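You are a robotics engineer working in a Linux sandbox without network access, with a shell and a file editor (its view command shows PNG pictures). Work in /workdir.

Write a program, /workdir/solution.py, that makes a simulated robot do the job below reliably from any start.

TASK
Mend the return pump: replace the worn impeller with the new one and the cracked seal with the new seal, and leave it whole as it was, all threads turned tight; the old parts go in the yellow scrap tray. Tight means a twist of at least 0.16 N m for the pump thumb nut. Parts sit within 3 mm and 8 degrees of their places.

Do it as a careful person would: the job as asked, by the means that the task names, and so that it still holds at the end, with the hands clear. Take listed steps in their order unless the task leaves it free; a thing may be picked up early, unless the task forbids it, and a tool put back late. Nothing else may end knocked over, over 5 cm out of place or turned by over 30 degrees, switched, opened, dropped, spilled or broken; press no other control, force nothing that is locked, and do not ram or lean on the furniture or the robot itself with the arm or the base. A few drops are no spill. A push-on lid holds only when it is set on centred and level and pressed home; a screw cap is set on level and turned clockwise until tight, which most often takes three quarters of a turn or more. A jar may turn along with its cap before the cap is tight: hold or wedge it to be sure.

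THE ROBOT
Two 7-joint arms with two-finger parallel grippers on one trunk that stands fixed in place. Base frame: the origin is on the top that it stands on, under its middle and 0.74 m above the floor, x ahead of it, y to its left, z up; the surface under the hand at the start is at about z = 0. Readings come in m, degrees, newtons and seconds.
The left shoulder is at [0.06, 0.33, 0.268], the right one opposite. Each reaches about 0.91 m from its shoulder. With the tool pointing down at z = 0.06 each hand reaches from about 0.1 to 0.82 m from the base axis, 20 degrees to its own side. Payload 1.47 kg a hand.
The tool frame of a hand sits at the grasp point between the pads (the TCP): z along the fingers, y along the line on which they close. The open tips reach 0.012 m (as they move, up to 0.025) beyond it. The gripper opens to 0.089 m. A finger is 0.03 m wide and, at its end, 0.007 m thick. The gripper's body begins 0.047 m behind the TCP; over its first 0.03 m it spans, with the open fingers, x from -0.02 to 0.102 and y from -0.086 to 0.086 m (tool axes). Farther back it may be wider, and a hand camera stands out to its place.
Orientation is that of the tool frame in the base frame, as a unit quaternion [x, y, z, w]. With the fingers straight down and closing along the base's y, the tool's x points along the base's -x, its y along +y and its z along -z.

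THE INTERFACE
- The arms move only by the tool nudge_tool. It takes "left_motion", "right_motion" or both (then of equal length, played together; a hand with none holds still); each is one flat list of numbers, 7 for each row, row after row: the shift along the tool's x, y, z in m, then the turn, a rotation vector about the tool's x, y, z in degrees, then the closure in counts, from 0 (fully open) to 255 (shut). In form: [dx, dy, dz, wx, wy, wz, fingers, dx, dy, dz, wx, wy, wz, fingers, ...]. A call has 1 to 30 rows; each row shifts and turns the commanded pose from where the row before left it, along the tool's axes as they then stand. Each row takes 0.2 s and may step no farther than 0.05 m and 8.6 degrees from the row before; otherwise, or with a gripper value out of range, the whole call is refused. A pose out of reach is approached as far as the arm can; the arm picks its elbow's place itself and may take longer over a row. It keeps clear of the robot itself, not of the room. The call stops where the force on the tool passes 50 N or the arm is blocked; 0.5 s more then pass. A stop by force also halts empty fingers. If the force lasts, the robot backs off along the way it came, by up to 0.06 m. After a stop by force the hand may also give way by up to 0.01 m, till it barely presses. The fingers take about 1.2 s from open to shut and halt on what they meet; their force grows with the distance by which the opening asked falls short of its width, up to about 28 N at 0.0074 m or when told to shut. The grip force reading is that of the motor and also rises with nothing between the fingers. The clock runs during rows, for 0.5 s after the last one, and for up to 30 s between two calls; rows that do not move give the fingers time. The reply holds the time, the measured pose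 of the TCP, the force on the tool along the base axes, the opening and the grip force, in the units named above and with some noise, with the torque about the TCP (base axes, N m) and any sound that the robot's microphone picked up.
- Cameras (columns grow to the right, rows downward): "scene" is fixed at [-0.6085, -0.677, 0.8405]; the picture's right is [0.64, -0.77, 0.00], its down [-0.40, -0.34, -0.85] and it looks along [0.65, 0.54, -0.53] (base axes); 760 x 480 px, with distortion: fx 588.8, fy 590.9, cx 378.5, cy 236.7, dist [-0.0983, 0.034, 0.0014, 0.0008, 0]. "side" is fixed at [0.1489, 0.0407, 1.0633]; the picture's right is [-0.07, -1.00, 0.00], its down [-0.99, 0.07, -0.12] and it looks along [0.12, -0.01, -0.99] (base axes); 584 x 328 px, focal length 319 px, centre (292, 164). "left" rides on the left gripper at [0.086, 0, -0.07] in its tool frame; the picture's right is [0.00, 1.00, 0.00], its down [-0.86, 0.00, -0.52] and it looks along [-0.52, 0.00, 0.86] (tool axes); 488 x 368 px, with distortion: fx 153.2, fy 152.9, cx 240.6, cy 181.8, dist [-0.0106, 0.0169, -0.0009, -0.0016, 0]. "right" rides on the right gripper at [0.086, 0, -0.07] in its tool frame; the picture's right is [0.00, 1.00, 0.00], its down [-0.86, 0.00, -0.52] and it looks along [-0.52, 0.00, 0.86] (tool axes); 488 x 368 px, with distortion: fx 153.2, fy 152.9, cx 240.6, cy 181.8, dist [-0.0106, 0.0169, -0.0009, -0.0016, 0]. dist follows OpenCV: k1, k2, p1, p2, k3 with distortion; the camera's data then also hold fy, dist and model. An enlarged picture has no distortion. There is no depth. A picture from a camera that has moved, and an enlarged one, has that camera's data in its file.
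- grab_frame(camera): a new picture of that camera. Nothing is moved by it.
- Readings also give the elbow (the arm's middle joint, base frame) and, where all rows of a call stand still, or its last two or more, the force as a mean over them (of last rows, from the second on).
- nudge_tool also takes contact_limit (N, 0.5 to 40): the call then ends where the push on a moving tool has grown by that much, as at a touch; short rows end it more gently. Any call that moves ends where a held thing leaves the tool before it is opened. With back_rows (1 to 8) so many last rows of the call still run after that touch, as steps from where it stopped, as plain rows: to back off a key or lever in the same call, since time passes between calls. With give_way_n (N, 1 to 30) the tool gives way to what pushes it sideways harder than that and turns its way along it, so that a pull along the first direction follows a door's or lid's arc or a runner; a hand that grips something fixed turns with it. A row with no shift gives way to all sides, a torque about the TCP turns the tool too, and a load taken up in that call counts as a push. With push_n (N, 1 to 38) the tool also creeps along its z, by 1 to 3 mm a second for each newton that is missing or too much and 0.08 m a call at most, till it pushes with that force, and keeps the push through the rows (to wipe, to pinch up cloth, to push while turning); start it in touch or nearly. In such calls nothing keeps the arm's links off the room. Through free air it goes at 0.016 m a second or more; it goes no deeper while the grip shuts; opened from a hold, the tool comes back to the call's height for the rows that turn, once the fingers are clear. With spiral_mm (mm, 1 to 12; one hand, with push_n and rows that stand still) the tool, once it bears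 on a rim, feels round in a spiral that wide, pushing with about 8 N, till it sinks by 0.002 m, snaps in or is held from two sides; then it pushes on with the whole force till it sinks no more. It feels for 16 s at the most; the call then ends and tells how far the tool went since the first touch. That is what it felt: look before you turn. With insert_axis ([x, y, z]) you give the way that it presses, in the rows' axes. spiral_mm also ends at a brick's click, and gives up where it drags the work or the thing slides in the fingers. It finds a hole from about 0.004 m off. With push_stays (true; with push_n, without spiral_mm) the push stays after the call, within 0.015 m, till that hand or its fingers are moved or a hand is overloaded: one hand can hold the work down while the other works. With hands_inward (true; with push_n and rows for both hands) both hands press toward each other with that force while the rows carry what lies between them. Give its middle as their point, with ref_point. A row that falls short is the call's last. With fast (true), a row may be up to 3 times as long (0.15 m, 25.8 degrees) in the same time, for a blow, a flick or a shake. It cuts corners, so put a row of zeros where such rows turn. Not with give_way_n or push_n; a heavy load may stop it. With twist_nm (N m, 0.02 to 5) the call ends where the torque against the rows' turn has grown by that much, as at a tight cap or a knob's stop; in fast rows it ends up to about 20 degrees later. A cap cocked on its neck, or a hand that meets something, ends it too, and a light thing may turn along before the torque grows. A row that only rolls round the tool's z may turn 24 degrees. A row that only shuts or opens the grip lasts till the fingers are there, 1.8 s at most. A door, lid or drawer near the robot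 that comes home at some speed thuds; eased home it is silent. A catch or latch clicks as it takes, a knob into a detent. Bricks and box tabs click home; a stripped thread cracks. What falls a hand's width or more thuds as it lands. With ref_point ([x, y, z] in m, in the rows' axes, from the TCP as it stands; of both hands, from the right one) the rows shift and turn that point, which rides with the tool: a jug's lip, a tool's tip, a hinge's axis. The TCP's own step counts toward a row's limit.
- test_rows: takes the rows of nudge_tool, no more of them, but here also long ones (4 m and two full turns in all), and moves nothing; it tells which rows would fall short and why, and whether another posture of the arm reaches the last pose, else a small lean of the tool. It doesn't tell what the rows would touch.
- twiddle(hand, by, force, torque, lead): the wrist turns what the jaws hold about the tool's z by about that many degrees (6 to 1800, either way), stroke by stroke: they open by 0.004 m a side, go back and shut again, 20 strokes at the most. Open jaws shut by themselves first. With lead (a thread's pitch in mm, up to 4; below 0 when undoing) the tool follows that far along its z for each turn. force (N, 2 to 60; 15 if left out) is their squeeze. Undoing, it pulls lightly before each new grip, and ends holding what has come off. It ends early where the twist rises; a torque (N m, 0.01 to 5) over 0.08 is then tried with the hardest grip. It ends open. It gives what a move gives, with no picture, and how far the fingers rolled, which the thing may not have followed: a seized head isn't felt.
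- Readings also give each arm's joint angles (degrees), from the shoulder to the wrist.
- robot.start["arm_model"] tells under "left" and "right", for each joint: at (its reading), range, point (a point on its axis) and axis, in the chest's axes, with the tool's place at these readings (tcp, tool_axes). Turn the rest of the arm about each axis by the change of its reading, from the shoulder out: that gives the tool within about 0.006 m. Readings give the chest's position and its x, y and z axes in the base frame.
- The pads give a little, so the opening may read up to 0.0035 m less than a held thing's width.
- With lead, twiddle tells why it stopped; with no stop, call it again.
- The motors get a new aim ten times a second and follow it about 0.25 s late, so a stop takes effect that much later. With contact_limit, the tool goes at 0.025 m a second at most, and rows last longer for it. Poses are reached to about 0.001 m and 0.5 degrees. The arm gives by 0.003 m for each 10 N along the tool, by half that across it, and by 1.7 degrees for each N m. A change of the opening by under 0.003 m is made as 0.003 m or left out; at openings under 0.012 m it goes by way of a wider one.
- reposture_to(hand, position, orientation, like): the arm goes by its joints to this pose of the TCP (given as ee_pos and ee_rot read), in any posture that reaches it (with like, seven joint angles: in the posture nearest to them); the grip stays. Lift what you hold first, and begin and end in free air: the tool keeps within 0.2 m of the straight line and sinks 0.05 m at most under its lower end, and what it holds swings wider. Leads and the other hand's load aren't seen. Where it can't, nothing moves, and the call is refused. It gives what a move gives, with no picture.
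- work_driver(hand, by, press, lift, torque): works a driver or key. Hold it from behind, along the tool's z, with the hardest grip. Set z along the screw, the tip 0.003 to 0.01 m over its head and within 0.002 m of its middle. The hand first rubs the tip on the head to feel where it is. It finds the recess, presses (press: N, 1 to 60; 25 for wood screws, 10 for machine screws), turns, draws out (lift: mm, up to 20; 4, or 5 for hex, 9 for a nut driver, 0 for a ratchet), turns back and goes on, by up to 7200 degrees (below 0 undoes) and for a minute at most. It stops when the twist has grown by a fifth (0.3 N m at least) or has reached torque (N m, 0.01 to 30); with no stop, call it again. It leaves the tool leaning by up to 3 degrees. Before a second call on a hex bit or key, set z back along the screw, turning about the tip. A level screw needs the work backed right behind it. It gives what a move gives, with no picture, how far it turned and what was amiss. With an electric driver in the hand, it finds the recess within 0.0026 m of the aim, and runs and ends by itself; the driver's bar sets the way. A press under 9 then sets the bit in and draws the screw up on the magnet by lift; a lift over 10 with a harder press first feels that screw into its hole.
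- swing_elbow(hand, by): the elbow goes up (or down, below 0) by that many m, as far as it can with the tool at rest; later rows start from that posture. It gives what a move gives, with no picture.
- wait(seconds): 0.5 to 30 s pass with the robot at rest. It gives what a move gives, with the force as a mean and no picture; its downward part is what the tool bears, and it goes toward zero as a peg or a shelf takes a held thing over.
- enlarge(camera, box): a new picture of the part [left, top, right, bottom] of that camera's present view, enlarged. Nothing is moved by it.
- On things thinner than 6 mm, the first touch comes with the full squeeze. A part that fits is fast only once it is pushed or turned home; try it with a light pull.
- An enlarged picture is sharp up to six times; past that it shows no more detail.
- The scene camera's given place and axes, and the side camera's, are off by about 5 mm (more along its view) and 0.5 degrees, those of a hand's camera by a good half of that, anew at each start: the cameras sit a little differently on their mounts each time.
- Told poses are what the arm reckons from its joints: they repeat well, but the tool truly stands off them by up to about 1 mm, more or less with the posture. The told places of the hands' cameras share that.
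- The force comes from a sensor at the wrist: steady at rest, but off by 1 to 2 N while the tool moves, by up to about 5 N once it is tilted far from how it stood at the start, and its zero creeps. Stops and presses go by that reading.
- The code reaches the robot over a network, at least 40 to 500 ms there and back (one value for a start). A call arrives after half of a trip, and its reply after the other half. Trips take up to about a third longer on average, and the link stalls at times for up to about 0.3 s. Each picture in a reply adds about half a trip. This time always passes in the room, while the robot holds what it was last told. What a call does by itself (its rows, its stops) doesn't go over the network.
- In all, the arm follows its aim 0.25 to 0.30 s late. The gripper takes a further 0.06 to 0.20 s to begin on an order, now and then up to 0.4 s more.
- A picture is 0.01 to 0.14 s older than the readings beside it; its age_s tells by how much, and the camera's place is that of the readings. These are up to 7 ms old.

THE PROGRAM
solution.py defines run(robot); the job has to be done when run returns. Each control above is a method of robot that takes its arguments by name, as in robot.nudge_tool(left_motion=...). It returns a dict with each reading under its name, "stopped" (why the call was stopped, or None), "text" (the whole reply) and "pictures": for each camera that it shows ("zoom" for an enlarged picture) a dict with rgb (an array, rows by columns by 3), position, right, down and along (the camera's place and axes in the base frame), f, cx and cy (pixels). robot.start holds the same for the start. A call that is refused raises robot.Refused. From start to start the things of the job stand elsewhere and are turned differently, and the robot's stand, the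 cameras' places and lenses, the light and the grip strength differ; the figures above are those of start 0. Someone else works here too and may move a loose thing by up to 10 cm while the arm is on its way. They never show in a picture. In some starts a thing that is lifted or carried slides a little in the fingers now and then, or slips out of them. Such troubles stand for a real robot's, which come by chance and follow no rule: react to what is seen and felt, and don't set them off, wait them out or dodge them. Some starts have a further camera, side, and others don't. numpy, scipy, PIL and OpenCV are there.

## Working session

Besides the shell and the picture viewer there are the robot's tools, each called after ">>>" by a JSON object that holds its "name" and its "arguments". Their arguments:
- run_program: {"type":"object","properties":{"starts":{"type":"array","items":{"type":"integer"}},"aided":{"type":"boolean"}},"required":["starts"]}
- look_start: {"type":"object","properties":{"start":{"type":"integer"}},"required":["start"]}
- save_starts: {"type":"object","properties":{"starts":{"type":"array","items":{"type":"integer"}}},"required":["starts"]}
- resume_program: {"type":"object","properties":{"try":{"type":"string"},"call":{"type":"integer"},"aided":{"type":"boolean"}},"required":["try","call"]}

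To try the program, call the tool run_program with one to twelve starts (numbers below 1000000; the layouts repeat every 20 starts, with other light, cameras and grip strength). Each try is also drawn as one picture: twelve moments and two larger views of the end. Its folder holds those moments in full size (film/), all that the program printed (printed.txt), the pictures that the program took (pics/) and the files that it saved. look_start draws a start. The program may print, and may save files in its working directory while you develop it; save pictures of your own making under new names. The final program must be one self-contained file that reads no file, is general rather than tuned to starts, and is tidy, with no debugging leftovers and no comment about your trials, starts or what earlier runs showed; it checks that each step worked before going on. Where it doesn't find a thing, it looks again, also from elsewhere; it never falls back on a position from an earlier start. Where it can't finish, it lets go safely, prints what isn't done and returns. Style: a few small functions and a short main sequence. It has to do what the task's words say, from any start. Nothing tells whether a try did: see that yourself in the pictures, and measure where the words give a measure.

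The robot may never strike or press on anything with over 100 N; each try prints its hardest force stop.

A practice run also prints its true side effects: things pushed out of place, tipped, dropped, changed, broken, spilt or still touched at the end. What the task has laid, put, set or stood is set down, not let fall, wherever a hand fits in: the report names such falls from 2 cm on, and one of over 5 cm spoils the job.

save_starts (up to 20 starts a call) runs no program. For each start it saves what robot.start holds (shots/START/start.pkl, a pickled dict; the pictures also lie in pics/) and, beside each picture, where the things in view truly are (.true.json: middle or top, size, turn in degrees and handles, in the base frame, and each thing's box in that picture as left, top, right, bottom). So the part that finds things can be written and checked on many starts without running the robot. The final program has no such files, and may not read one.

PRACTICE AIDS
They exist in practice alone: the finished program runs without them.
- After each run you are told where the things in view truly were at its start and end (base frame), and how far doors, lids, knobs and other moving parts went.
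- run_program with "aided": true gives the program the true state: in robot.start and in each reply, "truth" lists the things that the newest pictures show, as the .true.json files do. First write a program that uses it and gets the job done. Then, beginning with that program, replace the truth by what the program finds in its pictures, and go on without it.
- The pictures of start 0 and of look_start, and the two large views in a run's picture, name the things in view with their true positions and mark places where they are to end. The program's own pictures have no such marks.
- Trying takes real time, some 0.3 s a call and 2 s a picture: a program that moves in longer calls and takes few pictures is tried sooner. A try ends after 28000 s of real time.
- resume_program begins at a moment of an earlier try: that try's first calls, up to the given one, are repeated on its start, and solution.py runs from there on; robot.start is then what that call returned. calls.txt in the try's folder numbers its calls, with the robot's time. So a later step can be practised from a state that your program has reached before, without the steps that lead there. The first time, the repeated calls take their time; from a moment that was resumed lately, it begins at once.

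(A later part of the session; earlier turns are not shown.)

```bash
cd /workdir; ./lg 038_start125 "FORCED DROP cover" 110 | grep -v "sight\|home\|held cover\|in tray\|set down" | cut -c1-200 | head -64
```

```text
381: FORCED DROP cover [.204 .11 .23 ]
388: TROUBLE dropped
405: fit cover guess [.204 .11 .025] 3 score .13 [.251 .148 .036] 152 TRUE [.296 .16 .034] -65.0 121
432: fit cover guess [.294 .14 .008] 3 score .45 [.295 .16 .034] 122 TRUE [.296 .16 .034] -65.0 121
445: fit cover guess [.295 .16 .034] 3 score .44 [.295 .16 .033] 122 TRUE [.296 .16 .034] -65.0 121
450: plan cover right 15.53 tests 2 [([.308 .153 .084] 59 15 122 .0) ([.315 .131 .069] 44 63 48 .0)]
458: TROUBLE something is in the way of the fingers at the cover
475: fit cover guess [.295 .16 .034] 3 score .44 [.294 .161 .033] 122 TRUE [.295 .161 .034] -64.0 121
480: plan cover right 16.24 tests 2 [([.313 .156 .082] 70 18 122 .37) ([.311 .137 .072] 68 63 47 .39)]
489: TROUBLE something is in the way of the fingers at the cover
506: fit cover guess [.294 .161 .033] 3 score .45 [.294 .161 .034] 122 TRUE [.295 .161 .034] -64.0 121
511: plan cover right 16.51 tests 2 [([.31 .16 .084] -98 24 122 .0) ([.294 .097 .085] -14 38 64 .02)]
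554: fit cover guess [.322 .072 .049] 3 score .42 [.365 .044 .035] 120 TRUE [.366 .046 .035] -116.0 121
568: fit cover guess [.365 .044 .035] 3 score .42 [.367 .043 .037] 121 TRUE [.366 .046 .035] -116.0 121
573: plan cover right 16.44 tests 2 [([.373 .027 .088] -105 17 121 .0) ([.328 .054 .086] -25 45 64 .0)]
614: fit cover guess [.33 .016 .048] 3 score .24 [ .351 -.045 .039] 118 TRUE [.353 -.047 .034] -135.0 121
628: fit cover guess [ .351 -.045 .039] 3 score .41 [ .353 -.05 .039] 120 TRUE [.353 -.047 .034] -135.0 121
633: plan cover right 16.96 tests 2 [([.355 -.077 .085] -120 30 120 .0) ([.293 -.069 .089] -71 45 60 .0)]
675: fit cover guess [ .322 -.088 .049] 3 score .36 [ .34 -.134 .039] 121 TRUE [.34 -.132 .034] -162.0 121
687: fit cover guess [ .34 -.134 .039] 3 score .38 [ .338 -.135 .04 ] 118 TRUE [.34 -.132 .034] -162.0 121
693: plan cover left 16.03 tests 4 [([.323 -.151 .089] 26 31 118 .9) ([.278 -.069 .073] -40 50 48 .0)]
707: TROUBLE the left arm stopped in row 3 (left hand): the held thing left the tool
724: fit cover guess [ .323 -.151 .025] 3 score .37 [ .341 -.159 .04 ] 119 TRUE [.343 -.156 .034] -167.0 121
736: fit cover guess [ .341 -.159 .04 ] 3 score .38 [ .341 -.158 .04 ] 118 TRUE [.343 -.156 .034] -167.0 121
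740: plan cover left 15.56 tests 2 [([.324 -.178 .087] 28 31 118 .31) ([.28 -.072 .076] -40 50 48 .0)]
779: fit cover guess [ .322 -.088 .048] 3 score .44 [ .318 -.072 .025] 6 TRUE [.317 -.07 .025] -123.0 0
792: plan worn impeller right 2.69 tests 2 [([.16 .119 .108] -12 0 0 .95) ([.283 .344 .067] -4 24 24 .0)]
839: plan cracked seal right 3.24 tests 2 [([.136 .119 .104] -5 7 0 1.55) ([.265 .297 .049] 21 17 24 .35)]
850: TROUBLE the right arm stopped in row 2 (right hand): the held thing left the tool
876: fit cracked seal guess [.159 .12 .08 ] 3 score .89 [.159 .119 .079] 179 TRUE [.16 .119 .081] -103.0 0
881: plan cracked seal right 3.27 tests 2 [([.135 .113 .104] -21 7 0 1.55) ([.265 .298 .049] 24 17 24 .37)]
892: TROUBLE the right arm stopped in row 2 (right hand): the held thing left the tool
918: fit cracked seal guess [.159 .119 .079] 3 score .88 [.159 .119 .079] 1 TRUE [.16 .12 .081] -104.0 0
923: plan cracked seal right 3.22 tests 2 [([.138 .132 .104] 24 7 0 1.55) ([.264 .299 .048] 46 18 24 .35)]
937: TROUBLE the right arm stopped in row 2 (right hand): the held thing left the tool
963: fit cracked seal guess [.159 .119 .079] 3 score .89 [.158 .119 .079] 179 TRUE [.159 .12 .081] -105.0 0
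968: plan cracked seal right 3.43 tests 2 [([.183 .12 .104] -19 7 0 1.55) ([.289 .291 .047] -50 18 24 .54)]
1023: plan new seal right 4.33 tests 2 [([.21 -.108 .044] 60 7 0 1.07) ([.136 .119 .104] -5 7 0 1.55)]
1052: seal touch .001
1060: seal press -.0012
1071: plan new impeller left 3.84 tests 2 [([.204 -.276 .067] -71 15 0 .0) ([.16 .113 .111] 8 15 0 1.04)]
1094: FORCED DROP new impeller [ .204 -.18 .2 ]
1099: TROUBLE dropped
1115: fit new impeller guess [ .189 -.084 .026] 3 score .00 [ .175 -.078 .026] 126 TRUE [.174 -.212 .016] 129.0 76
1147: fit new impeller guess [ .17 -.212 .008] 3 score .32 [ .172 -.213 .017] 68 TRUE [.174 -.212 .016] 129.0 76
1165: fit new impeller guess [.198 .232 .008] 3 score -.00 [.184 .208 .025] 24 TRUE [.174 -.212 .016] 129.0 76
1179: fit new impeller guess [.16 .119 .086] 3 score -.00 [.159 .096 .077] 110 TRUE [.174 -.212 .016] 129.0 76
1193: fit new impeller guess [ .194 -.172 .035] 3 score .08 [ .167 -.207 .037] 81 TRUE [.174 -.212 .016] 129.0 76
1213: fit new impeller guess [ .158 -.26 .008] 3 score .19 [ .149 -.242 .021] 101 TRUE [.174 -.212 .016] 129.0 76
1233: fit new impeller guess [ .149 -.242 .021] 3 score .28 [ .171 -.214 .015] 79 TRUE [.174 -.212 .016] 129.0 76
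1252: TROUBLE the right arm cannot come to the work
1265: fit new impeller guess [ .189 -.084 .026] 3 score .00 [ .186 -.074 .017] 89 TRUE [.174 -.212 .016] 129.0 76
1299: fit new impeller guess [ .17 -.212 .008] 3 score .32 [ .171 -.214 .014] 79 TRUE [.174 -.212 .016] 129.0 76
1318: fit new impeller guess [.206 .24 .008] 3 score .00 [.226 .229 .024] 174 TRUE [.174 -.212 .016] 129.0 76
1332: fit new impeller guess [.16 .119 .086] 3 score -.00 [.176 .144 .105] 104 TRUE [.174 -.212 .016] 129.0 76
1346: fit new impeller guess [ .194 -.176 .035] 3 score .27 [ .173 -.214 .018] 70 TRUE [.174 -.212 .016] 129.0 76
1364: fit new impeller guess [ .173 -.214 .018] 3 score .31 [ .172 -.214 .018] 67 TRUE [.174 -.212 .016] 129.0 76
1385: fit new impeller guess [ .158 -.26 .008] 3 score .18 [ .149 -.242 .022] 102 TRUE [.174 -.212 .016] 129.0 76
1405: fit new impeller guess [ .149 -.242 .022] 3 score .29 [ .172 -.213 .016] 80 TRUE [.174 -.212 .016] 129.0 76
1431: fit new impeller guess [.738 .54 .008] 3 score -.00 [.72 .534 .019] 54 TRUE [.174 -.212 .016] 129.0 76
1449: TROUBLE the right arm cannot come to the work
1462: fit new impeller guess [ .189 -.084 .026] 3 score -.00 [ .207 -.061 .025] 121 TRUE [.174 -.212 .016] 129.0 76
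1495: fit new impeller guess [ .17 -.212 .008] 3 score .30 [ .172 -.214 .015] 80 TRUE [.174 -.212 .016] 129.0 76
1509: fit new impeller guess [ .19 -.176 .035] 3 score .15 [ .169 -.207 .037] 77 TRUE [.174 -.212 .016] 129.0 76
```

```bash
cd /workdir && wc -l src/*.py && cat build.sh && cat src/a_base.py src/b_arm.py
```

```text
   128 src/a_base.py
   210 src/b_arm.py
   284 src/c_see.py
   100 src/c_shape.py
   251 src/d_bench.py
   140 src/e_find.py
   402 src/f_steps.py
    27 src/o_arr.py
    15 src/o_fit.py
    14 src/o_heights.py
    24 src/o_held.py
    37 src/o_holes.py
    30 src/o_park.py
    27 src/o_refit.py
    17 src/o_right.py
    12 src/o_table.py
    26 src/off.py
    50 src/t_collect.py
    22 src/t_drop.py
    41 src/t_post.py
    33 src/t_reach.py
    21 src/t_seal.py
    16 src/t_torque.py
    26 src/t_tw.py
    70 src/z_dev.py
  2023 total
#!/bin/bash
cd /workdir
if [ "$1" = final ]; then cat src/[a-h]_*.py | grep -v '#D$' > solution.py; else cat src/[a-h]_*.py $1 src/z_dev.py > solution.py; fi
python3 -m py_compile solution.py && wc -l solution.py
"""Mend the return pump: new impeller and seal in, old ones to the scrap tray, nuts tight."""
from collections import namedtuple
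from functools import cache
from itertools import islice, product

import cv2
import numpy as np
from scipy.ndimage import map_coordinates
from scipy.optimize import least_squares
from scipy.spatial.transform import Rotation

UP = np.array([0.0, 0.0, 1.0])
RANDOM = np.random.default_rng(0)

# The robot (m).
SHOULDERS = {"left": np.array([0.06, 0.33, 0.268]), "right": np.array([0.06, -0.33, 0.268])}
WRIST_LENGTH, NEAREST, FARTHEST = 0.268, 0.24, 0.715
FULL_GAP, TIP_REACH = 0.0888, 0.025
CAMERA_IN_TOOL = np.array([0.086, 0.0, -0.07])
CAMERA_AXES = np.array([[0.0, -0.857, -0.515], [1.0, 0.0, 0.0], [0.0, -0.515, 0.857]])
ROBOT_POSTS = [((0.06, 0.33), 0.065, 0.4), ((0.06, -0.33), 0.065, 0.4), ((0.0, 0.0), 0.055, 0.13)]
TRAVEL_Z, SURVEY_Z = 0.20, 0.34

# The parts (m).
STUD_SPAN, STUD_TOP = 0.096, 0.119
NUT_TOP, NUT_HOLE = 0.126, 0.0033
THREAD, THREAD_TURN, STROKE, TIGHT, FIRM = 0.006, 2160, 220, 0.2, 0.3
EAR_TOP, EAR_HOLE = 0.109, 0.0035
IMPELLER_TOP, IMPELLER_HEIGHT = 0.096, 0.052
SEAL_SEAT, SEAL_RADIUS = 0.0805, 0.024
TRAY_HALF, TRAY_FLOOR, TRAY_RIM, TRAY_WALL = np.array([0.08, 0.05]), 0.004, 0.03, 0.007

# The search: stations of the right hand (x, y, yaw), and patches (colour, z, inner, outer, least share).
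SURVEYS = [[(0.42, 0.0, -90), (0.2, 0.12, 10)], [(0.35, 0.12, -150), (0.5, -0.1, -30), (0.3, 0.05, 20)]]
SEAL_PATCH = "red", 0.02, 0.02, 0.028, 0.08
IMPELLER_PATCH = "blue", 0.04, 0, 0.018, 0.1
TRAY_PATCH = "yellow", 0.015, 0, 0.08, 0.2
MAP_STEP, TALLEST = 0.004, 0.27
CLEAR_FIT, FAIR_FIT, WEAK_FIT, MOST_TRIES = 0.33, 0.27, 0.15, 12


class Trouble(Exception):
    """A step did not work."""


# ---------------------------------------------------------------- geometry

def turn(axis, degrees):
    return Rotation.from_euler(axis, degrees, degrees=True).as_matrix()


def pointing_down(yaw):
    """Axes of a tool that points down; its camera looks toward the heading yaw."""
    return turn("z", yaw) @ np.diag([-1.0, 1.0, -1.0])


def leaning(yaw, sideways, lean):
    return pointing_down(yaw) @ turn("x", sideways) @ turn("y", lean)


def unit(v):
    return v / np.linalg.norm(v, axis=-1, keepdims=True)


def heading(v):
    return float(np.degrees(np.arctan2(v[1], v[0])))


def toward(degrees):
    return turn("z", degrees)[:, 0]


def yaw_of(axes):
    return heading(axes[:, 1]) - 90


def wrap(degrees, period=360):
    return (degrees + period / 2) % period - period / 2


def tilt_of(axes):
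    return float(np.degrees(np.arccos(np.clip(axes[2, 2], -1, 1))))


def at(p, z):
    return np.array([p[0], p[1], z])


def raised(pose, by):
    return pose[0] + by * UP, pose[1]


def drawn_back(pose, by=None):
    """The pose drawn back along the fingers; unless told how far, until they are clear of a part."""
    return pose[0] - pose[1][:, 2] * (by or 0.045 + 0.04 * np.hypot(*pose[1][:2, 2])), pose[1]


def placed(pose, hold):
    """The tool's pose for a part in this pose that is held that way."""
    return pose[0] + pose[1] @ hold[0], pose[1] @ hold[1]


def apart(p, q):
    return float(np.hypot(p[0] - q[0], p[1] - q[1]))


def rotvec(matrix):
    return Rotation.from_matrix(matrix).as_rotvec()


def rotmat(vector):
    return Rotation.from_rotvec(vector).as_matrix()


def grid(middle, half, step):
    """Points on a level square; the first index runs along x, the second along y."""
    ticks = np.arange(-round(half / step), round(half / step) + 1) * step
    x, y = np.meshgrid(ticks, ticks, indexing="ij")
    return middle + np.stack([x, y, 0 * x], axis=-1)


MAP = grid(np.array([0.45, 0.0, 0.0]), 0.56, MAP_STEP)


def on_map(image, points):
    """What a map of the table holds under these points."""
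    cells = np.clip(np.round((points - MAP[0, 0]) / MAP_STEP).astype(int), 0, len(image) - 1)
    return image[cells[..., 0], cells[..., 1]]


# ---------------------------------------------------------------- the arms

FINGER_POINTS = 42


@cache
def outline(gap):
    """Points on the outside of the fingers, then of the gripper's body and the wrist, in the tool's axes."""
    profile = (0, 0.025), (0.007, 0.025), (0, 0.012), (0.013, 0.012), (0, -0.005), (0.016, -0.005), (0.035, -0.03)
    fingers = [(x, side * (gap / 2 + thick), z) for x in (-0.015, 0, 0.015) for side in (-1, 1) for thick, z in profile]
    body = [(x, y, -0.047) for x in np.linspace(-0.03, 0.11, 8) for y in np.linspace(-0.07, 0.07, 7)]
    wrist = [radius * toward(angle) - z * UP for angle in range(0, 360, 30)
             for z, radius in ((0.1, 0.05), (0.14, 0.05), (0.18, 0.06), (0.22, 0.07), (WRIST_LENGTH, 0.085))]
    return np.array(fingers + body + wrist)


class Room:
    """Where the hands are free to move: round the zone of the job, over the tall things on the table."""

    def __init__(self):
        self.zone, self.heights = np.array([[-1, -0.2], [0.45, 0.2]]), np.zeros(MAP.shape[:2])

    def take_in(self, p, radius):
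        self.zone = np.array([np.minimum(self.zone[0], p[:2] - radius), np.maximum(self.zone[1], p[:2] + radius)])

    def nearest(self, p):
        return np.r_[np.clip(p[:2], *self.zone), p[2]]

    def clearance(self, pose, gap=FULL_GAP):
        """How far the hand stays from the tall things and from where a wall may be."""
        points = pose[0] + outline(gap) @ pose[1].T
        beyond = abs(points[:, :2] - np.clip(points[:, :2], *self.zone)).max()
        return min((points[:, 2] - on_map(self.heights, points)).min(), 0.2 - beyond)


class Arm:
    """One arm with its gripper and camera. A pose is a pair: the TCP and the tool's axes."""

    def __init__(self, robot, side, room):
        self.robot, self.side, self.shoulder, self.room = robot, side, SHOULDERS[side], room
        self.sign = 1 if side == "right" else -1
        self.reply = robot.start
        self.aim, self.gap_asked = self.pose(), FULL_GAP
        self.mount, self.studs, self.resting, self.load = np.zeros(6), None, False, None

    def read(self, name):
        return np.array(self.reply[f"{self.side}_{name}"], float)

    def pose(self):
        return self.read("ee_pos"), Rotation.from_quat(self.read("ee_rot")).as_matrix()

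    def gap(self):
        return float(self.read("finger_gap"))

    def bearing(self, p):
        return heading(p - self.shoulder)

    def wrist_of(self, pose):
        """Where the wrist stands from the shoulder, and its roll: 0 with the camera outward."""
        wrist = pose[0] - WRIST_LENGTH * pose[1][:, 2] - self.shoulder
        return wrist, wrap(heading(wrist) + 180 - yaw_of(pose[1]))

    def upright(self, p, roll=0):
        return np.array(p, float), pointing_down(self.bearing(p) + 180 - roll)

    def over(self, pose, z=TRAVEL_Z, nearest=NEAREST):
        """The pose taken to height z, and shifted into reach if it has to be."""
        p, axes = at(pose[0], z), pose[1]
        wrist = self.wrist_of((p, axes))[0]
        radius = np.hypot(*wrist[:2])
        wanted = np.clip(radius, nearest, np.sqrt((FARTHEST - 0.01) ** 2 - wrist[2] ** 2))
        return p + toward(heading(wrist)) * (wanted - radius), axes

    def strain(self, pose):
        """0 for a pose that is easy on the arm, rising to infinity at its limits."""
        wrist, roll = self.wrist_of(pose)
        excess = np.array([(0.36 - np.hypot(*wrist[:2])) / (0.36 - NEAREST),
                           (np.linalg.norm(wrist) - 0.6) / (FARTHEST - 0.6), (abs(roll) - 30) / 115])
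        return np.inf if excess.max() > 1 else float(np.sum(np.maximum(excess, 0) ** 2))

    def path(self, goals, step):
        """Poses through the goals, round the arm's own base and within the wrist's range."""
        poses, roll = [], self.sign * self.read("joint angles")[6]
        for (p0, r0), (p1, r1) in zip([self.aim] + goals, goals):
            spin = wrap(yaw_of(r1) - yaw_of(r0))
            roll += wrap(self.bearing(p1) - self.bearing(p0)) - spin
            if abs(roll) > 195:
                spin, roll = spin + 360 * np.sign(roll), roll - 360 * np.sign(roll)
            tilt = rotvec(r0.T @ turn("z", -spin) @ r1)
            least = min(0.28, apart(p0, self.shoulder), apart(p1, self.shoulder))
            line = [p + toward(self.bearing(p)) * max(0, least - apart(p, self.shoulder))
                    for p in np.linspace(p0, p1, 41)]
            length = np.r_[0, np.cumsum(np.linalg.norm(np.diff(line, axis=0), axis=1) + 1e-9)]
            count = max(length[-1] / step, (abs(spin) + np.degrees(np.linalg.norm(tilt))) / 8.3, 1)
            poses.append([(np.array([np.interp(t * length[-1], length, c) for c in np.transpose(line)]),
                           turn("z", t * spin) @ r0 @ rotmat(t * tilt))
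                          for t in np.linspace(0, 1, int(np.ceil(count)) + 1)[1:]])
        return poses

    def rows(self, poses, gap=None):
        counts = np.clip(255 * (1 - (self.gap_asked if gap is None else gap) / FULL_GAP), 0, 255)
        flat = []
        for (p0, r0), (p1, r1) in zip([self.aim] + poses, poses):
            flat += [*(r0.T @ (p1 - p0)), *np.degrees(rotvec(r0.T @ r1)), counts]
        return {f"{self.side}_motion": [float(v) for v in flat]}

    def can_reach(self, goals, gap=None):
        poses = [pose for leg in self.path(goals, 0.04) for pose in leg[::-max(3, len(leg) // 4)][::-1]]
        try:
            return "fall short" not in self.robot.test_rows(**self.rows(poses, gap))["text"]
        except self.robot.Refused:
            return False

    def can_come_to(self, pose, gap=None):
        return self.can_reach([self.over(drawn_back(pose)), drawn_back(pose), pose], gap)

    def follow(self, poses, **limits):
        """Go through the poses; returns why the arm stopped, or None."""
        for i in range(0, len(poses), 30):
            part = poses[i:i + 30]
            self.reply = self.robot.nudge_tool(**self.rows(part), **limits)
            if self.reply["stopped"] or "push_n" in limits:
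                self.aim = self.pose()
                return self.reply["stopped"]
            self.aim = part[-1]
        if np.linalg.norm(self.read("force")) < 2.5:
            (p, r), (p_true, r_true) = self.aim, self.pose()
            share = 0.4 if np.linalg.norm(p_true - p) < 0.0015 else 1
            self.aim = p + share * (p_true - p), r @ rotmat(share * rotvec(r.T @ r_true))
        return None

    def go(self, pose, step=0.04, slack=0.012):
        """Move through free air, to within slack of the pose; slowly and by feel where the way is in doubt."""
        poses = self.path([pose], step)[0]
        stopped = self.follow(poses, **{"contact_limit": 12} if min(map(self.room.clearance, poses)) < 0 else {})
        if stopped or np.linalg.norm(self.pose()[0] - pose[0]) > slack:
            raise Trouble(f"the {self.side} arm did not get through: {stopped or 'it fell short'}")

    def travel(self, pose, step=0.04):
        """Move across the table; where the straight way is tight, high up and within the zone of the job."""
        clear = [self.room.clearance(on_way) for on_way in [self.aim] + self.path([pose], 0.02)[0]]
        if min(clear) < min(clear[0], clear[-1], 0.025) - 0.005:
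            for p, axes in (self.aim, pose):
                self.go(self.over((self.room.nearest(p), axes), SURVEY_Z), step)
        self.go(pose, step)

    def settle(self, pose):
        """Move through free air, to a fraction of a millimetre."""
        for _ in range(3):
            self.go(pose)
            if apart(self.pose()[0], pose[0]) < 0.0005:
                break

    def touch(self, pose, force=3, step=0.003):
        """Move toward the pose until something is felt; returns the height then left over it."""
        self.follow(self.path([pose], step)[0], contact_limit=force)
        return self.pose()[0][2] - pose[0][2]

    def rise(self, z=TRAVEL_Z, slack=0.012):
        """Back out of the work along the fingers, then up to the height z."""
        if self.aim[0][2] < 0.12:
            self.go(drawn_back(self.aim), 0.012, np.inf)
        if self.aim[0][2] < z - 0.005:
            self.go(self.over(self.aim, z, 0), 0.02, slack)

    def jump(self, pose):
        """Go by the joints to a pose high in free air, with the elbow up; returns whether it could."""
        self.rise(SURVEY_Z - 0.04, np.inf)
        if self.room.clearance(self.aim) < 0.02 and not self.resting:
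            self.go(self.over((self.room.nearest(self.aim[0]), self.aim[1]), SURVEY_Z), slack=np.inf)
        wrist, roll = self.wrist_of(pose)
        try:
            self.reply = self.robot.reposture_to(
                hand=self.side, position=pose[0].tolist(), orientation=Rotation.from_matrix(pose[1]).as_quat().tolist(),
                like=[self.sign * heading(wrist), 0, 0, 100, 0, 80, self.sign * roll])
        except self.robot.Refused:
            return False
        self.aim, self.resting = self.pose(), False
        return not self.reply["stopped"]

    def rest(self):
        """Stand the arm up, out of the other one's way."""
        if not self.resting:
            p, axes = self.upright(at(self.shoulder + 0.48 * toward(25 * self.sign), 0.85))
            self.resting = self.jump((p, axes @ turn("y", 70)))

    def fingers(self, gap):
        self.gap_asked = gap
        self.follow([self.aim])
        return self.gap()

    def twiddle(self, degrees, **limits):
        """Turn a nut along its thread with the hardest grip; returns what the robot tells of it."""
        self.reply = self.robot.twiddle(hand=self.side, by=degrees, force=60, lead=float(np.sign(degrees)), **limits)
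        self.aim, self.gap_asked = self.pose(), 0 if self.read("grasp_force") > 5 else self.gap()
        return self.reply["text"]

    def look(self, p=None, radius=None):
        """A picture of the surroundings of p, or of all that the camera sees."""
        box = np.array([0, 0, 488, 368])
        if p is not None:
            tcp, axes = self.pose()
            x, y, z = CAMERA_AXES.T @ (axes.T @ (p - tcp) - CAMERA_IN_TOOL)
            half = np.minimum(153 * radius / max(z, 0.01) * np.array([4 / 3, 1]), [244, 184])
            middle = np.clip(np.array([241, 182]) + 153 * np.array([x, y]) / z, half, box[2:] - half)
            box = np.r_[middle - half, middle + half]
        reply = self.robot.enlarge(camera=self.side, box=[int(v) for v in box])
        return View(reply["pictures"]["zoom"], self.mount)
```

```bash
cd /workdir && cat src/f_steps.py
```

```text
# ---------------------------------------------------------------- handling

def holds(arm, hold):
    return arm.gap() > 0.002 and abs(arm.gap() - hold.width) < 0.0065


def check_hold(arm, part, hold):
    if not holds(arm, hold):
        part.lost = True
        raise Trouble(f"the {part.name} is not in the fingers")


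def reach_down(arm, part, pose):
    """Bring the open fingers down round a part; at a flat ring, down to what it lies on."""
    arm.settle(drawn_back(pose, 0.018))
    extra = 0.003 * (part.shape is SEAL)
    if arm.touch(raised(pose, -extra), 4) > 0.003 + extra:
        part.lost = not part.seated
        raise Trouble(f"something is in the way of the fingers at the {part.name}")


def reach_for(arm, part, hold, pose):
    arm.fingers(hold.opening)
    arm.travel(arm.over(drawn_back(pose)))
    arm.go(drawn_back(pose), 0.03)
    if arm.touch(drawn_back(pose, 0.02), 4, 0.005) > 0.003:
        part.lost = not part.seated
        raise Trouble(f"something is in the way over the {part.name}")
    reach_down(arm, part, pose)


def grip(arm, part, hold, gap=0):
    arm.fingers(gap)
    check_hold(arm, part, hold)


def lift(arm, part, hold):
    part.lost = True
    arm.go(raised(arm.aim, 0.012), 0.004)
    check_hold(arm, part, hold)
    arm.load, part.pose, part.seated, part.tried = (part, hold), None, False, []
    arm.go(raised(arm.aim, 0.035), 0.012)
    arm.rise()
    check_hold(arm, part, hold)


def pick_up(arm, part, hold, pose):
    reach_for(arm, part, hold, pose)
    grip(arm, part, hold)
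    lift(arm, part, hold)


def carry(arm, pose, height):
    """Bring the hand with its load to this height over a pose."""
    arm.travel(arm.over(pose), 0.025)
    arm.go(raised(pose, height), 0.02)
    check_hold(arm, *arm.load)


def release(arm, target):
    """Open the fingers on a part that should now have this pose."""
    (part, hold), arm.load = arm.load, None
    part.pose, part.lost = target, True
    arm.fingers(hold.opening)


def withdraw(arm):
    arm.go(drawn_back(arm.aim, 0.02), 0.01)
    arm.rise()


def set_down(arm, target):
    """Lower the load until it rests in this pose, and let go."""
    pose = placed(target, arm.load[1])
    carry(arm, pose, 0.025)
    left = arm.touch(raised(pose, -0.016)) - 0.016
    note("set down", round(left, 4))  #D
    if not -0.014 < left < 0.015:
        raise Trouble(f"there is no bare place for the {arm.load[0].name}")
    release(arm, target)
    withdraw(arm)


def seat_poses(bench, part):
    """The poses that a part may have in the pump; for a seal, those that leave the fingers clear of the studs."""
    origin, axes = bench.seat(part)
    if part.shape is SEAL:
        return [(origin, axes @ turn("z", side + spin)) for side in (90, -90) for spin in (0, 15, -15, 30, -30)]
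    return part.alike((origin, axes))


def pull_seal(arm, seal, hold, seat):
    """The spigot leaves the fingers little of the ring's wall: lay it beside its seat and take it deeper."""
    reach_for(arm, seal, hold, placed(seat, hold))
    grip(arm, seal, hold, 0.007)
    seal.lost, aside = True, placed((seat[0] + 0.012 * seat[1][:, 0], seat[1]), hold)
    arm.go(raised(arm.aim, 0.007), 0.004)
    arm.go(raised(aside, 0.008), 0.006)
    arm.touch(aside)
    arm.fingers(hold.opening)
    arm.touch(raised(aside, -0.005))
    grip(arm, seal, hold)
    lift(arm, seal, hold)


def move(bench, part, targets):
    """Take a part from its seat or from wherever it lies, and set it down; targets gives the poses for a hold."""
    ways, sources = (part.holds, seat_poses(bench, part)) if part.seated else (list(part.any_holds()), [part.pose])
    arm, hold, source, target = bench.plan(part, ways, sources, targets)
    if not part.seated:
        pick_up(arm, part, hold, placed(source, hold))
    elif part.shape is SEAL:
        pull_seal(arm, part, hold, (bench.seat(part)[0], source[1]))
    else:
        pick_up(arm, part, hold, placed((bench.seat(part)[0] + 0.0015 * UP, source[1]), hold))
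    set_down(arm, target)
    return arm


def stand_up(bench, part):
    """See to it that a loose part stands upright at a known place where it is easy to take."""
    for _ in range(6):
        if part.lost:
            locate(bench, part)
        if part.stands() and part.bottom() < 0.03 and not bench.in_tray(part) and len(part.tried) < 2:
            return
        spots = bench.free_spots(part)
        move(bench, part, lambda hold: bench.parking(part, part.rightings(hold), spots))
    raise Trouble(f"the {part.name} does not stand up")


def take_loose(bench, part, targets):
    """Pick a part up from the table so that it can go on to one of the targets; returns arm, hold and target."""
    for _ in range(4):
        stand_up(bench, part)
        arm, hold, source, target = bench.plan(part, part.holds, part.alike(part.pose), lambda _: targets)
        spin = part.pose[1].T @ source[1]
        arm.fingers(hold.opening)
        arm.travel(arm.over(placed(source, hold)))
        if sight(bench, arm, part) < 0.015:
            arm.go(raised(placed((part.pose[0], part.pose[1] @ spin), hold), 0.05))
            if sight(bench, arm, part) < 0.01:
                reach_down(arm, part, placed((part.pose[0], part.pose[1] @ spin), hold))
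                grip(arm, part, hold)
                lift(arm, part, hold)
                return arm, hold, target
    raise Trouble(f"the {part.name} does not stay in one place")


def feel_home(arm, pose, force, slack):
    """Lower the load into its seat, feeling round for that if it bears on the rim."""
    left = arm.touch(raised(pose, -0.004)) - 0.004
    note("home", arm.load[0].name, round(left, 4))  #D
    if left > slack:
        arm.follow([arm.aim] * 3, push_n=force, spiral_mm=5, insert_axis=(arm.aim[1].T @ -UP).tolist())
        left = arm.touch(raised((at(arm.aim[0], pose[0][2]), pose[1]), -0.004)) - 0.004
        note("home after spiral", round(left, 4))  #D
    check_hold(arm, *arm.load)
    if left > slack:
        raise Trouble(f"the {arm.load[0].name} does not go home")


def get_rid_of_load(bench, arm):
    """Put a held part by on the table, or failing that on whatever is under it."""
    part, hold = arm.load
    try:
        check_hold(arm, part, hold)
        arm.rise()
        spots = bench.parking(part, [np.eye(3), arm.aim[1] @ hold.axes.T], bench.free_spots(part))
        for _, spot in bench.ranked(arm, part, hold, spots, True):
            if arm.can_come_to(placed(spot, hold)):
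                return set_down(arm, spot)
    except Trouble as trouble:
        print("Trouble:", trouble)
    if holds(arm, hold):
        arm.touch((at(arm.aim[0], TIP_REACH), arm.aim[1]), 4, 0.005)
    return release(arm, part.shape.lying(at(arm.aim[0], 0), np.eye(3)))


def back_off(bench):
    """After a mishap: set down what is still held, open the fingers and come up clear of the work."""
    for arm in bench.arms:
        if arm.load:
            get_rid_of_load(bench, arm)
        if not arm.resting:
            arm.fingers(arm.gap() + 0.007 * (arm.gap_asked < 0.008))
            arm.rise()


# ---------------------------------------------------------------- threads

def roll(arm, degrees, **limits):
    """Turn the hand about its fingers; returns why it stopped, or None."""
    p, axes = arm.aim
    return arm.follow([(p, axes @ turn("z", a)) for a in np.linspace(0, degrees, 11)[1:]], **limits)


def next_stroke(arm, hold, pose, turned):
    """Let go of a nut and turn back to the pose, following the nut along its thread."""
    arm.fingers(hold.opening)
    back = np.sign(turned) * ((np.sign(turned) * (yaw_of(arm.aim[1]) - yaw_of(pose[1])) - 45) % 360 - 315)
    roll(arm, back)
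    arm.settle(raised(pose, -THREAD * np.clip(turned / THREAD_TURN, -1, 1)))


def run_nut_up(arm, nut, hold, pose):
    """Undo a nut stroke by stroke, until it follows a light pull."""
    for turned in -STROKE * np.arange(1, 16):
        grip(arm, nut, hold)
        roll(arm, -STROKE)
        if turned < -THREAD_TURN and arm.touch(raised(arm.aim, 0.008), 6) > -0.002:
            return
        next_stroke(arm, hold, pose, turned)
    raise Trouble("a thumb nut does not come off")


def run_nut_down(arm, nut, hold, pose):
    """Run a nut most of the way down in quick strokes, then on to its seat with a feel for the twist."""
    quick = True
    for turned in STROKE * np.arange(1, 18):
        grip(arm, nut, hold)
        if quick:
            quick = not roll(arm, STROKE, twist_nm=TIGHT / 2) and turned + 2 * STROKE < THREAD_TURN
        elif "torque asked" in arm.twiddle(STROKE, torque=TIGHT) and turned > THREAD_TURN:
            return arm.fingers(hold.opening)
        next_stroke(arm, hold, pose, turned)
    raise Trouble("a thumb nut does not come tight")


# ---------------------------------------------------------------- taking apart

def remove_nut(bench, nut):
    if nut.lost:
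        locate(bench, nut)
    if nut.seated:
        arm, hold, _, spot = bench.plan(nut, nut.holds, nut.alike(bench.seat(nut)), lambda _: bench.parking(nut))
        pose = arm.upright(bench.seat(nut)[0] + hold.tcp, STROKE / 2)
        reach_for(arm, nut, hold, pose)
        run_nut_up(arm, nut, hold, pose)
        lift(arm, nut, hold)
        set_down(arm, spot)
        sight(bench, arm, nut)
    stand_up(bench, nut)


def remove_cover(bench, cover):
    if cover.lost:
        locate(bench, cover)
    if cover.seated:
        sight(bench, move(bench, cover, lambda _: bench.parking(cover)), cover)
    stand_up(bench, cover)


def tray_poses(bench, part):
    """Poses for an old part at its end of the tray."""
    spot = at(bench.tray, TRAY_FLOOR) + bench.tray_along * (-0.038 if part.shape is SEAL else 0.035)
    leans = [np.eye(3)] + [rotmat(np.radians(lean) * toward(way)) for lean in (12, 24) for way in range(0, 360, 90)]
    return part.shape.laid([spot], [lean @ part.pose[1] for lean in leans])


def scrap(bench, part):
    for _ in range(4):
        if seen_in_tray(bench, part):
            part.lost = False
        if part.lost:
            locate(bench, part)
        if bench.in_tray(part):
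            return
        move(bench, part, lambda _: tray_poses(bench, part))
    raise Trouble(f"the {part.name} does not stay in the tray")


# ---------------------------------------------------------------- putting together

def check_seated(bench, arm, part, slack):
    part.pose = bench.seat(part)
    if sight(bench, arm, part, [0.008]) > slack:
        part.lost = True
        raise Trouble(f"the {part.name} is not down in its place")
    part.seated = True


def fit_seal(bench, seal):
    arm, hold, target = take_loose(bench, seal, seat_poses(bench, seal))
    seat = bench.seat(seal)[0]
    pose = placed((seat, target[1] @ turn("y", -3)), hold)
    carry(arm, pose, 0.02)
    arm.settle(raised(pose, 0.009))
    arm.touch(raised(pose, -0.004))
    note("seal touch", round(arm.pose()[0][2] - pose[0][2], 4))  #D
    release(arm, bench.seat(seal))
    arm.go(raised(arm.aim, 0.025), 0.01)
    arm.fingers(2 * SEAL_RADIUS - 0.007)
    press = seat + (0.0025 + TIP_REACH) * UP, pointing_down(yaw_of(pose[1]))
    arm.settle(raised(press, 0.012))
    left = arm.touch(raised(press, -0.008), 10, 0.002) - 0.008
    note("seal press", round(left, 4))  #D
    arm.go(raised(press, 0.06))
    if left > 0.0007:
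        raise Trouble("the new seal does not go home")
    check_seated(bench, arm, seal, 0.004)


def fit_impeller(bench, impeller):
    arm, hold, target = take_loose(bench, impeller, seat_poses(bench, impeller))
    pose = placed((bench.seat(impeller)[0], target[1]), hold)
    carry(arm, pose, 0.055)
    arm.settle(raised(pose, 0.045))
    feel_home(arm, pose, 10, 0.008)
    release(arm, bench.seat(impeller))
    withdraw(arm)
    check_seated(bench, arm, impeller, 0.0025)


def fit_cover(bench, cover):
    arm, hold, _ = take_loose(bench, cover, [bench.seat(cover)])
    pose = placed(bench.seat(cover), hold)
    carry(arm, pose, 0.05)
    axes = arm.pose()[1] @ hold.axes.T
    expected = arm.pose()[0] - axes @ hold.tcp
    ears = see_ears(arm.look(expected, 0.07), expected, 0.012)
    if ears is not None:
        twist = wrap(heading(ears[1] - ears[0]) - heading(axes[:, 0]), 180)
        pose = pose[0] - at(ears.mean(axis=0) - expected, 0), turn("z", -twist) @ pose[1]
        note("held cover", ((ears.mean(axis=0) - expected) * 1000).round(1), "twist", round(twist, 1))  #D
    arm.settle(raised(pose, 0.042))
    feel_home(arm, pose, 10, 0.008)
    release(arm, bench.seat(cover))
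    cover.seated, cover.lost = True, False
    withdraw(arm)


def fit_nut(bench, nut):
    remove_nut(bench, nut)
    arm, hold, _ = take_loose(bench, nut, seat_poses(bench, nut))
    pose = arm.upright(bench.seat(nut)[0] + hold.tcp + THREAD * UP, -STROKE / 2)
    carry(arm, pose, 0.02)
    arm.settle(raised(pose, 0.01))
    feel_home(arm, pose, 8, 0.0025)
    arm.load, nut.pose, nut.seated, nut.lost = None, bench.seat(nut), True, False
    run_nut_down(arm, nut, hold, pose)
    withdraw(arm)
    check_seated(bench, arm, nut, 0.0013)


def nip_up(bench, nut):
    """Give a seated nut its full twist. That eases the other nut, so they take turns."""
    arm, hold, _, _ = bench.plan(nut, nut.holds, seat_poses(bench, nut), lambda _: seat_poses(bench, nut))
    pose = arm.upright(bench.seat(nut)[0] + hold.tcp)
    reach_for(arm, nut, hold, pose)
    grip(arm, nut, hold)
    tight = any("torque asked" in arm.twiddle(30, torque=torque) for torque in (FIRM, FIRM, FIRM, TIGHT))
    arm.fingers(hold.opening)
    withdraw(arm)
    if not tight:
        raise Trouble("a thumb nut does not come tight")


# ---------------------------------------------------------------- the job

def steps(bench):
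    first, second = bench.nuts
    return [("find the pump and the spares", lambda bench, _: get_ready(bench), None),
            ("undo the first nut", remove_nut, first),
            ("undo the second nut", remove_nut, second),
            ("take the cover off", remove_cover, bench.cover),
            ("scrap the worn impeller", scrap, bench.old_impeller),
            ("scrap the cracked seal", scrap, bench.old_seal),
            ("fit the new seal", fit_seal, bench.new_seal),
            ("fit the new impeller", fit_impeller, bench.new_impeller),
            ("fit the cover", fit_cover, bench.cover),
            ("screw the first nut on", fit_nut, first),
            ("screw the second nut on", fit_nut, second),
            *[("tighten the first nut", nip_up, first), ("tighten the second nut", nip_up, second)] * 2]


def attempt(robot, action, *args):
    """Whether the action went through."""
    try:
        action(*args)
    except (Trouble, robot.Refused) as trouble:
        print("Trouble:", trouble)
        note("TROUBLE", trouble)  #D
        return False
    return True


def run(robot):
    bench = Bench(robot)
    todo, tries = steps(bench), 0
    todo = checkpoint(robot, bench, todo)  #D
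    while todo and tries < MOST_TRIES:
        if attempt(robot, todo[0][1], bench, todo[0][2]):
            todo, tries = todo[1:], 0
        else:
            tries += 1
            attempt(robot, back_off, bench)
        checkpoint(robot, bench, todo)  #D
    attempt(robot, bench.rest)
    print("Not done: " + ", ".join(step[0] for step in todo) if todo else "The pump is mended.")
```

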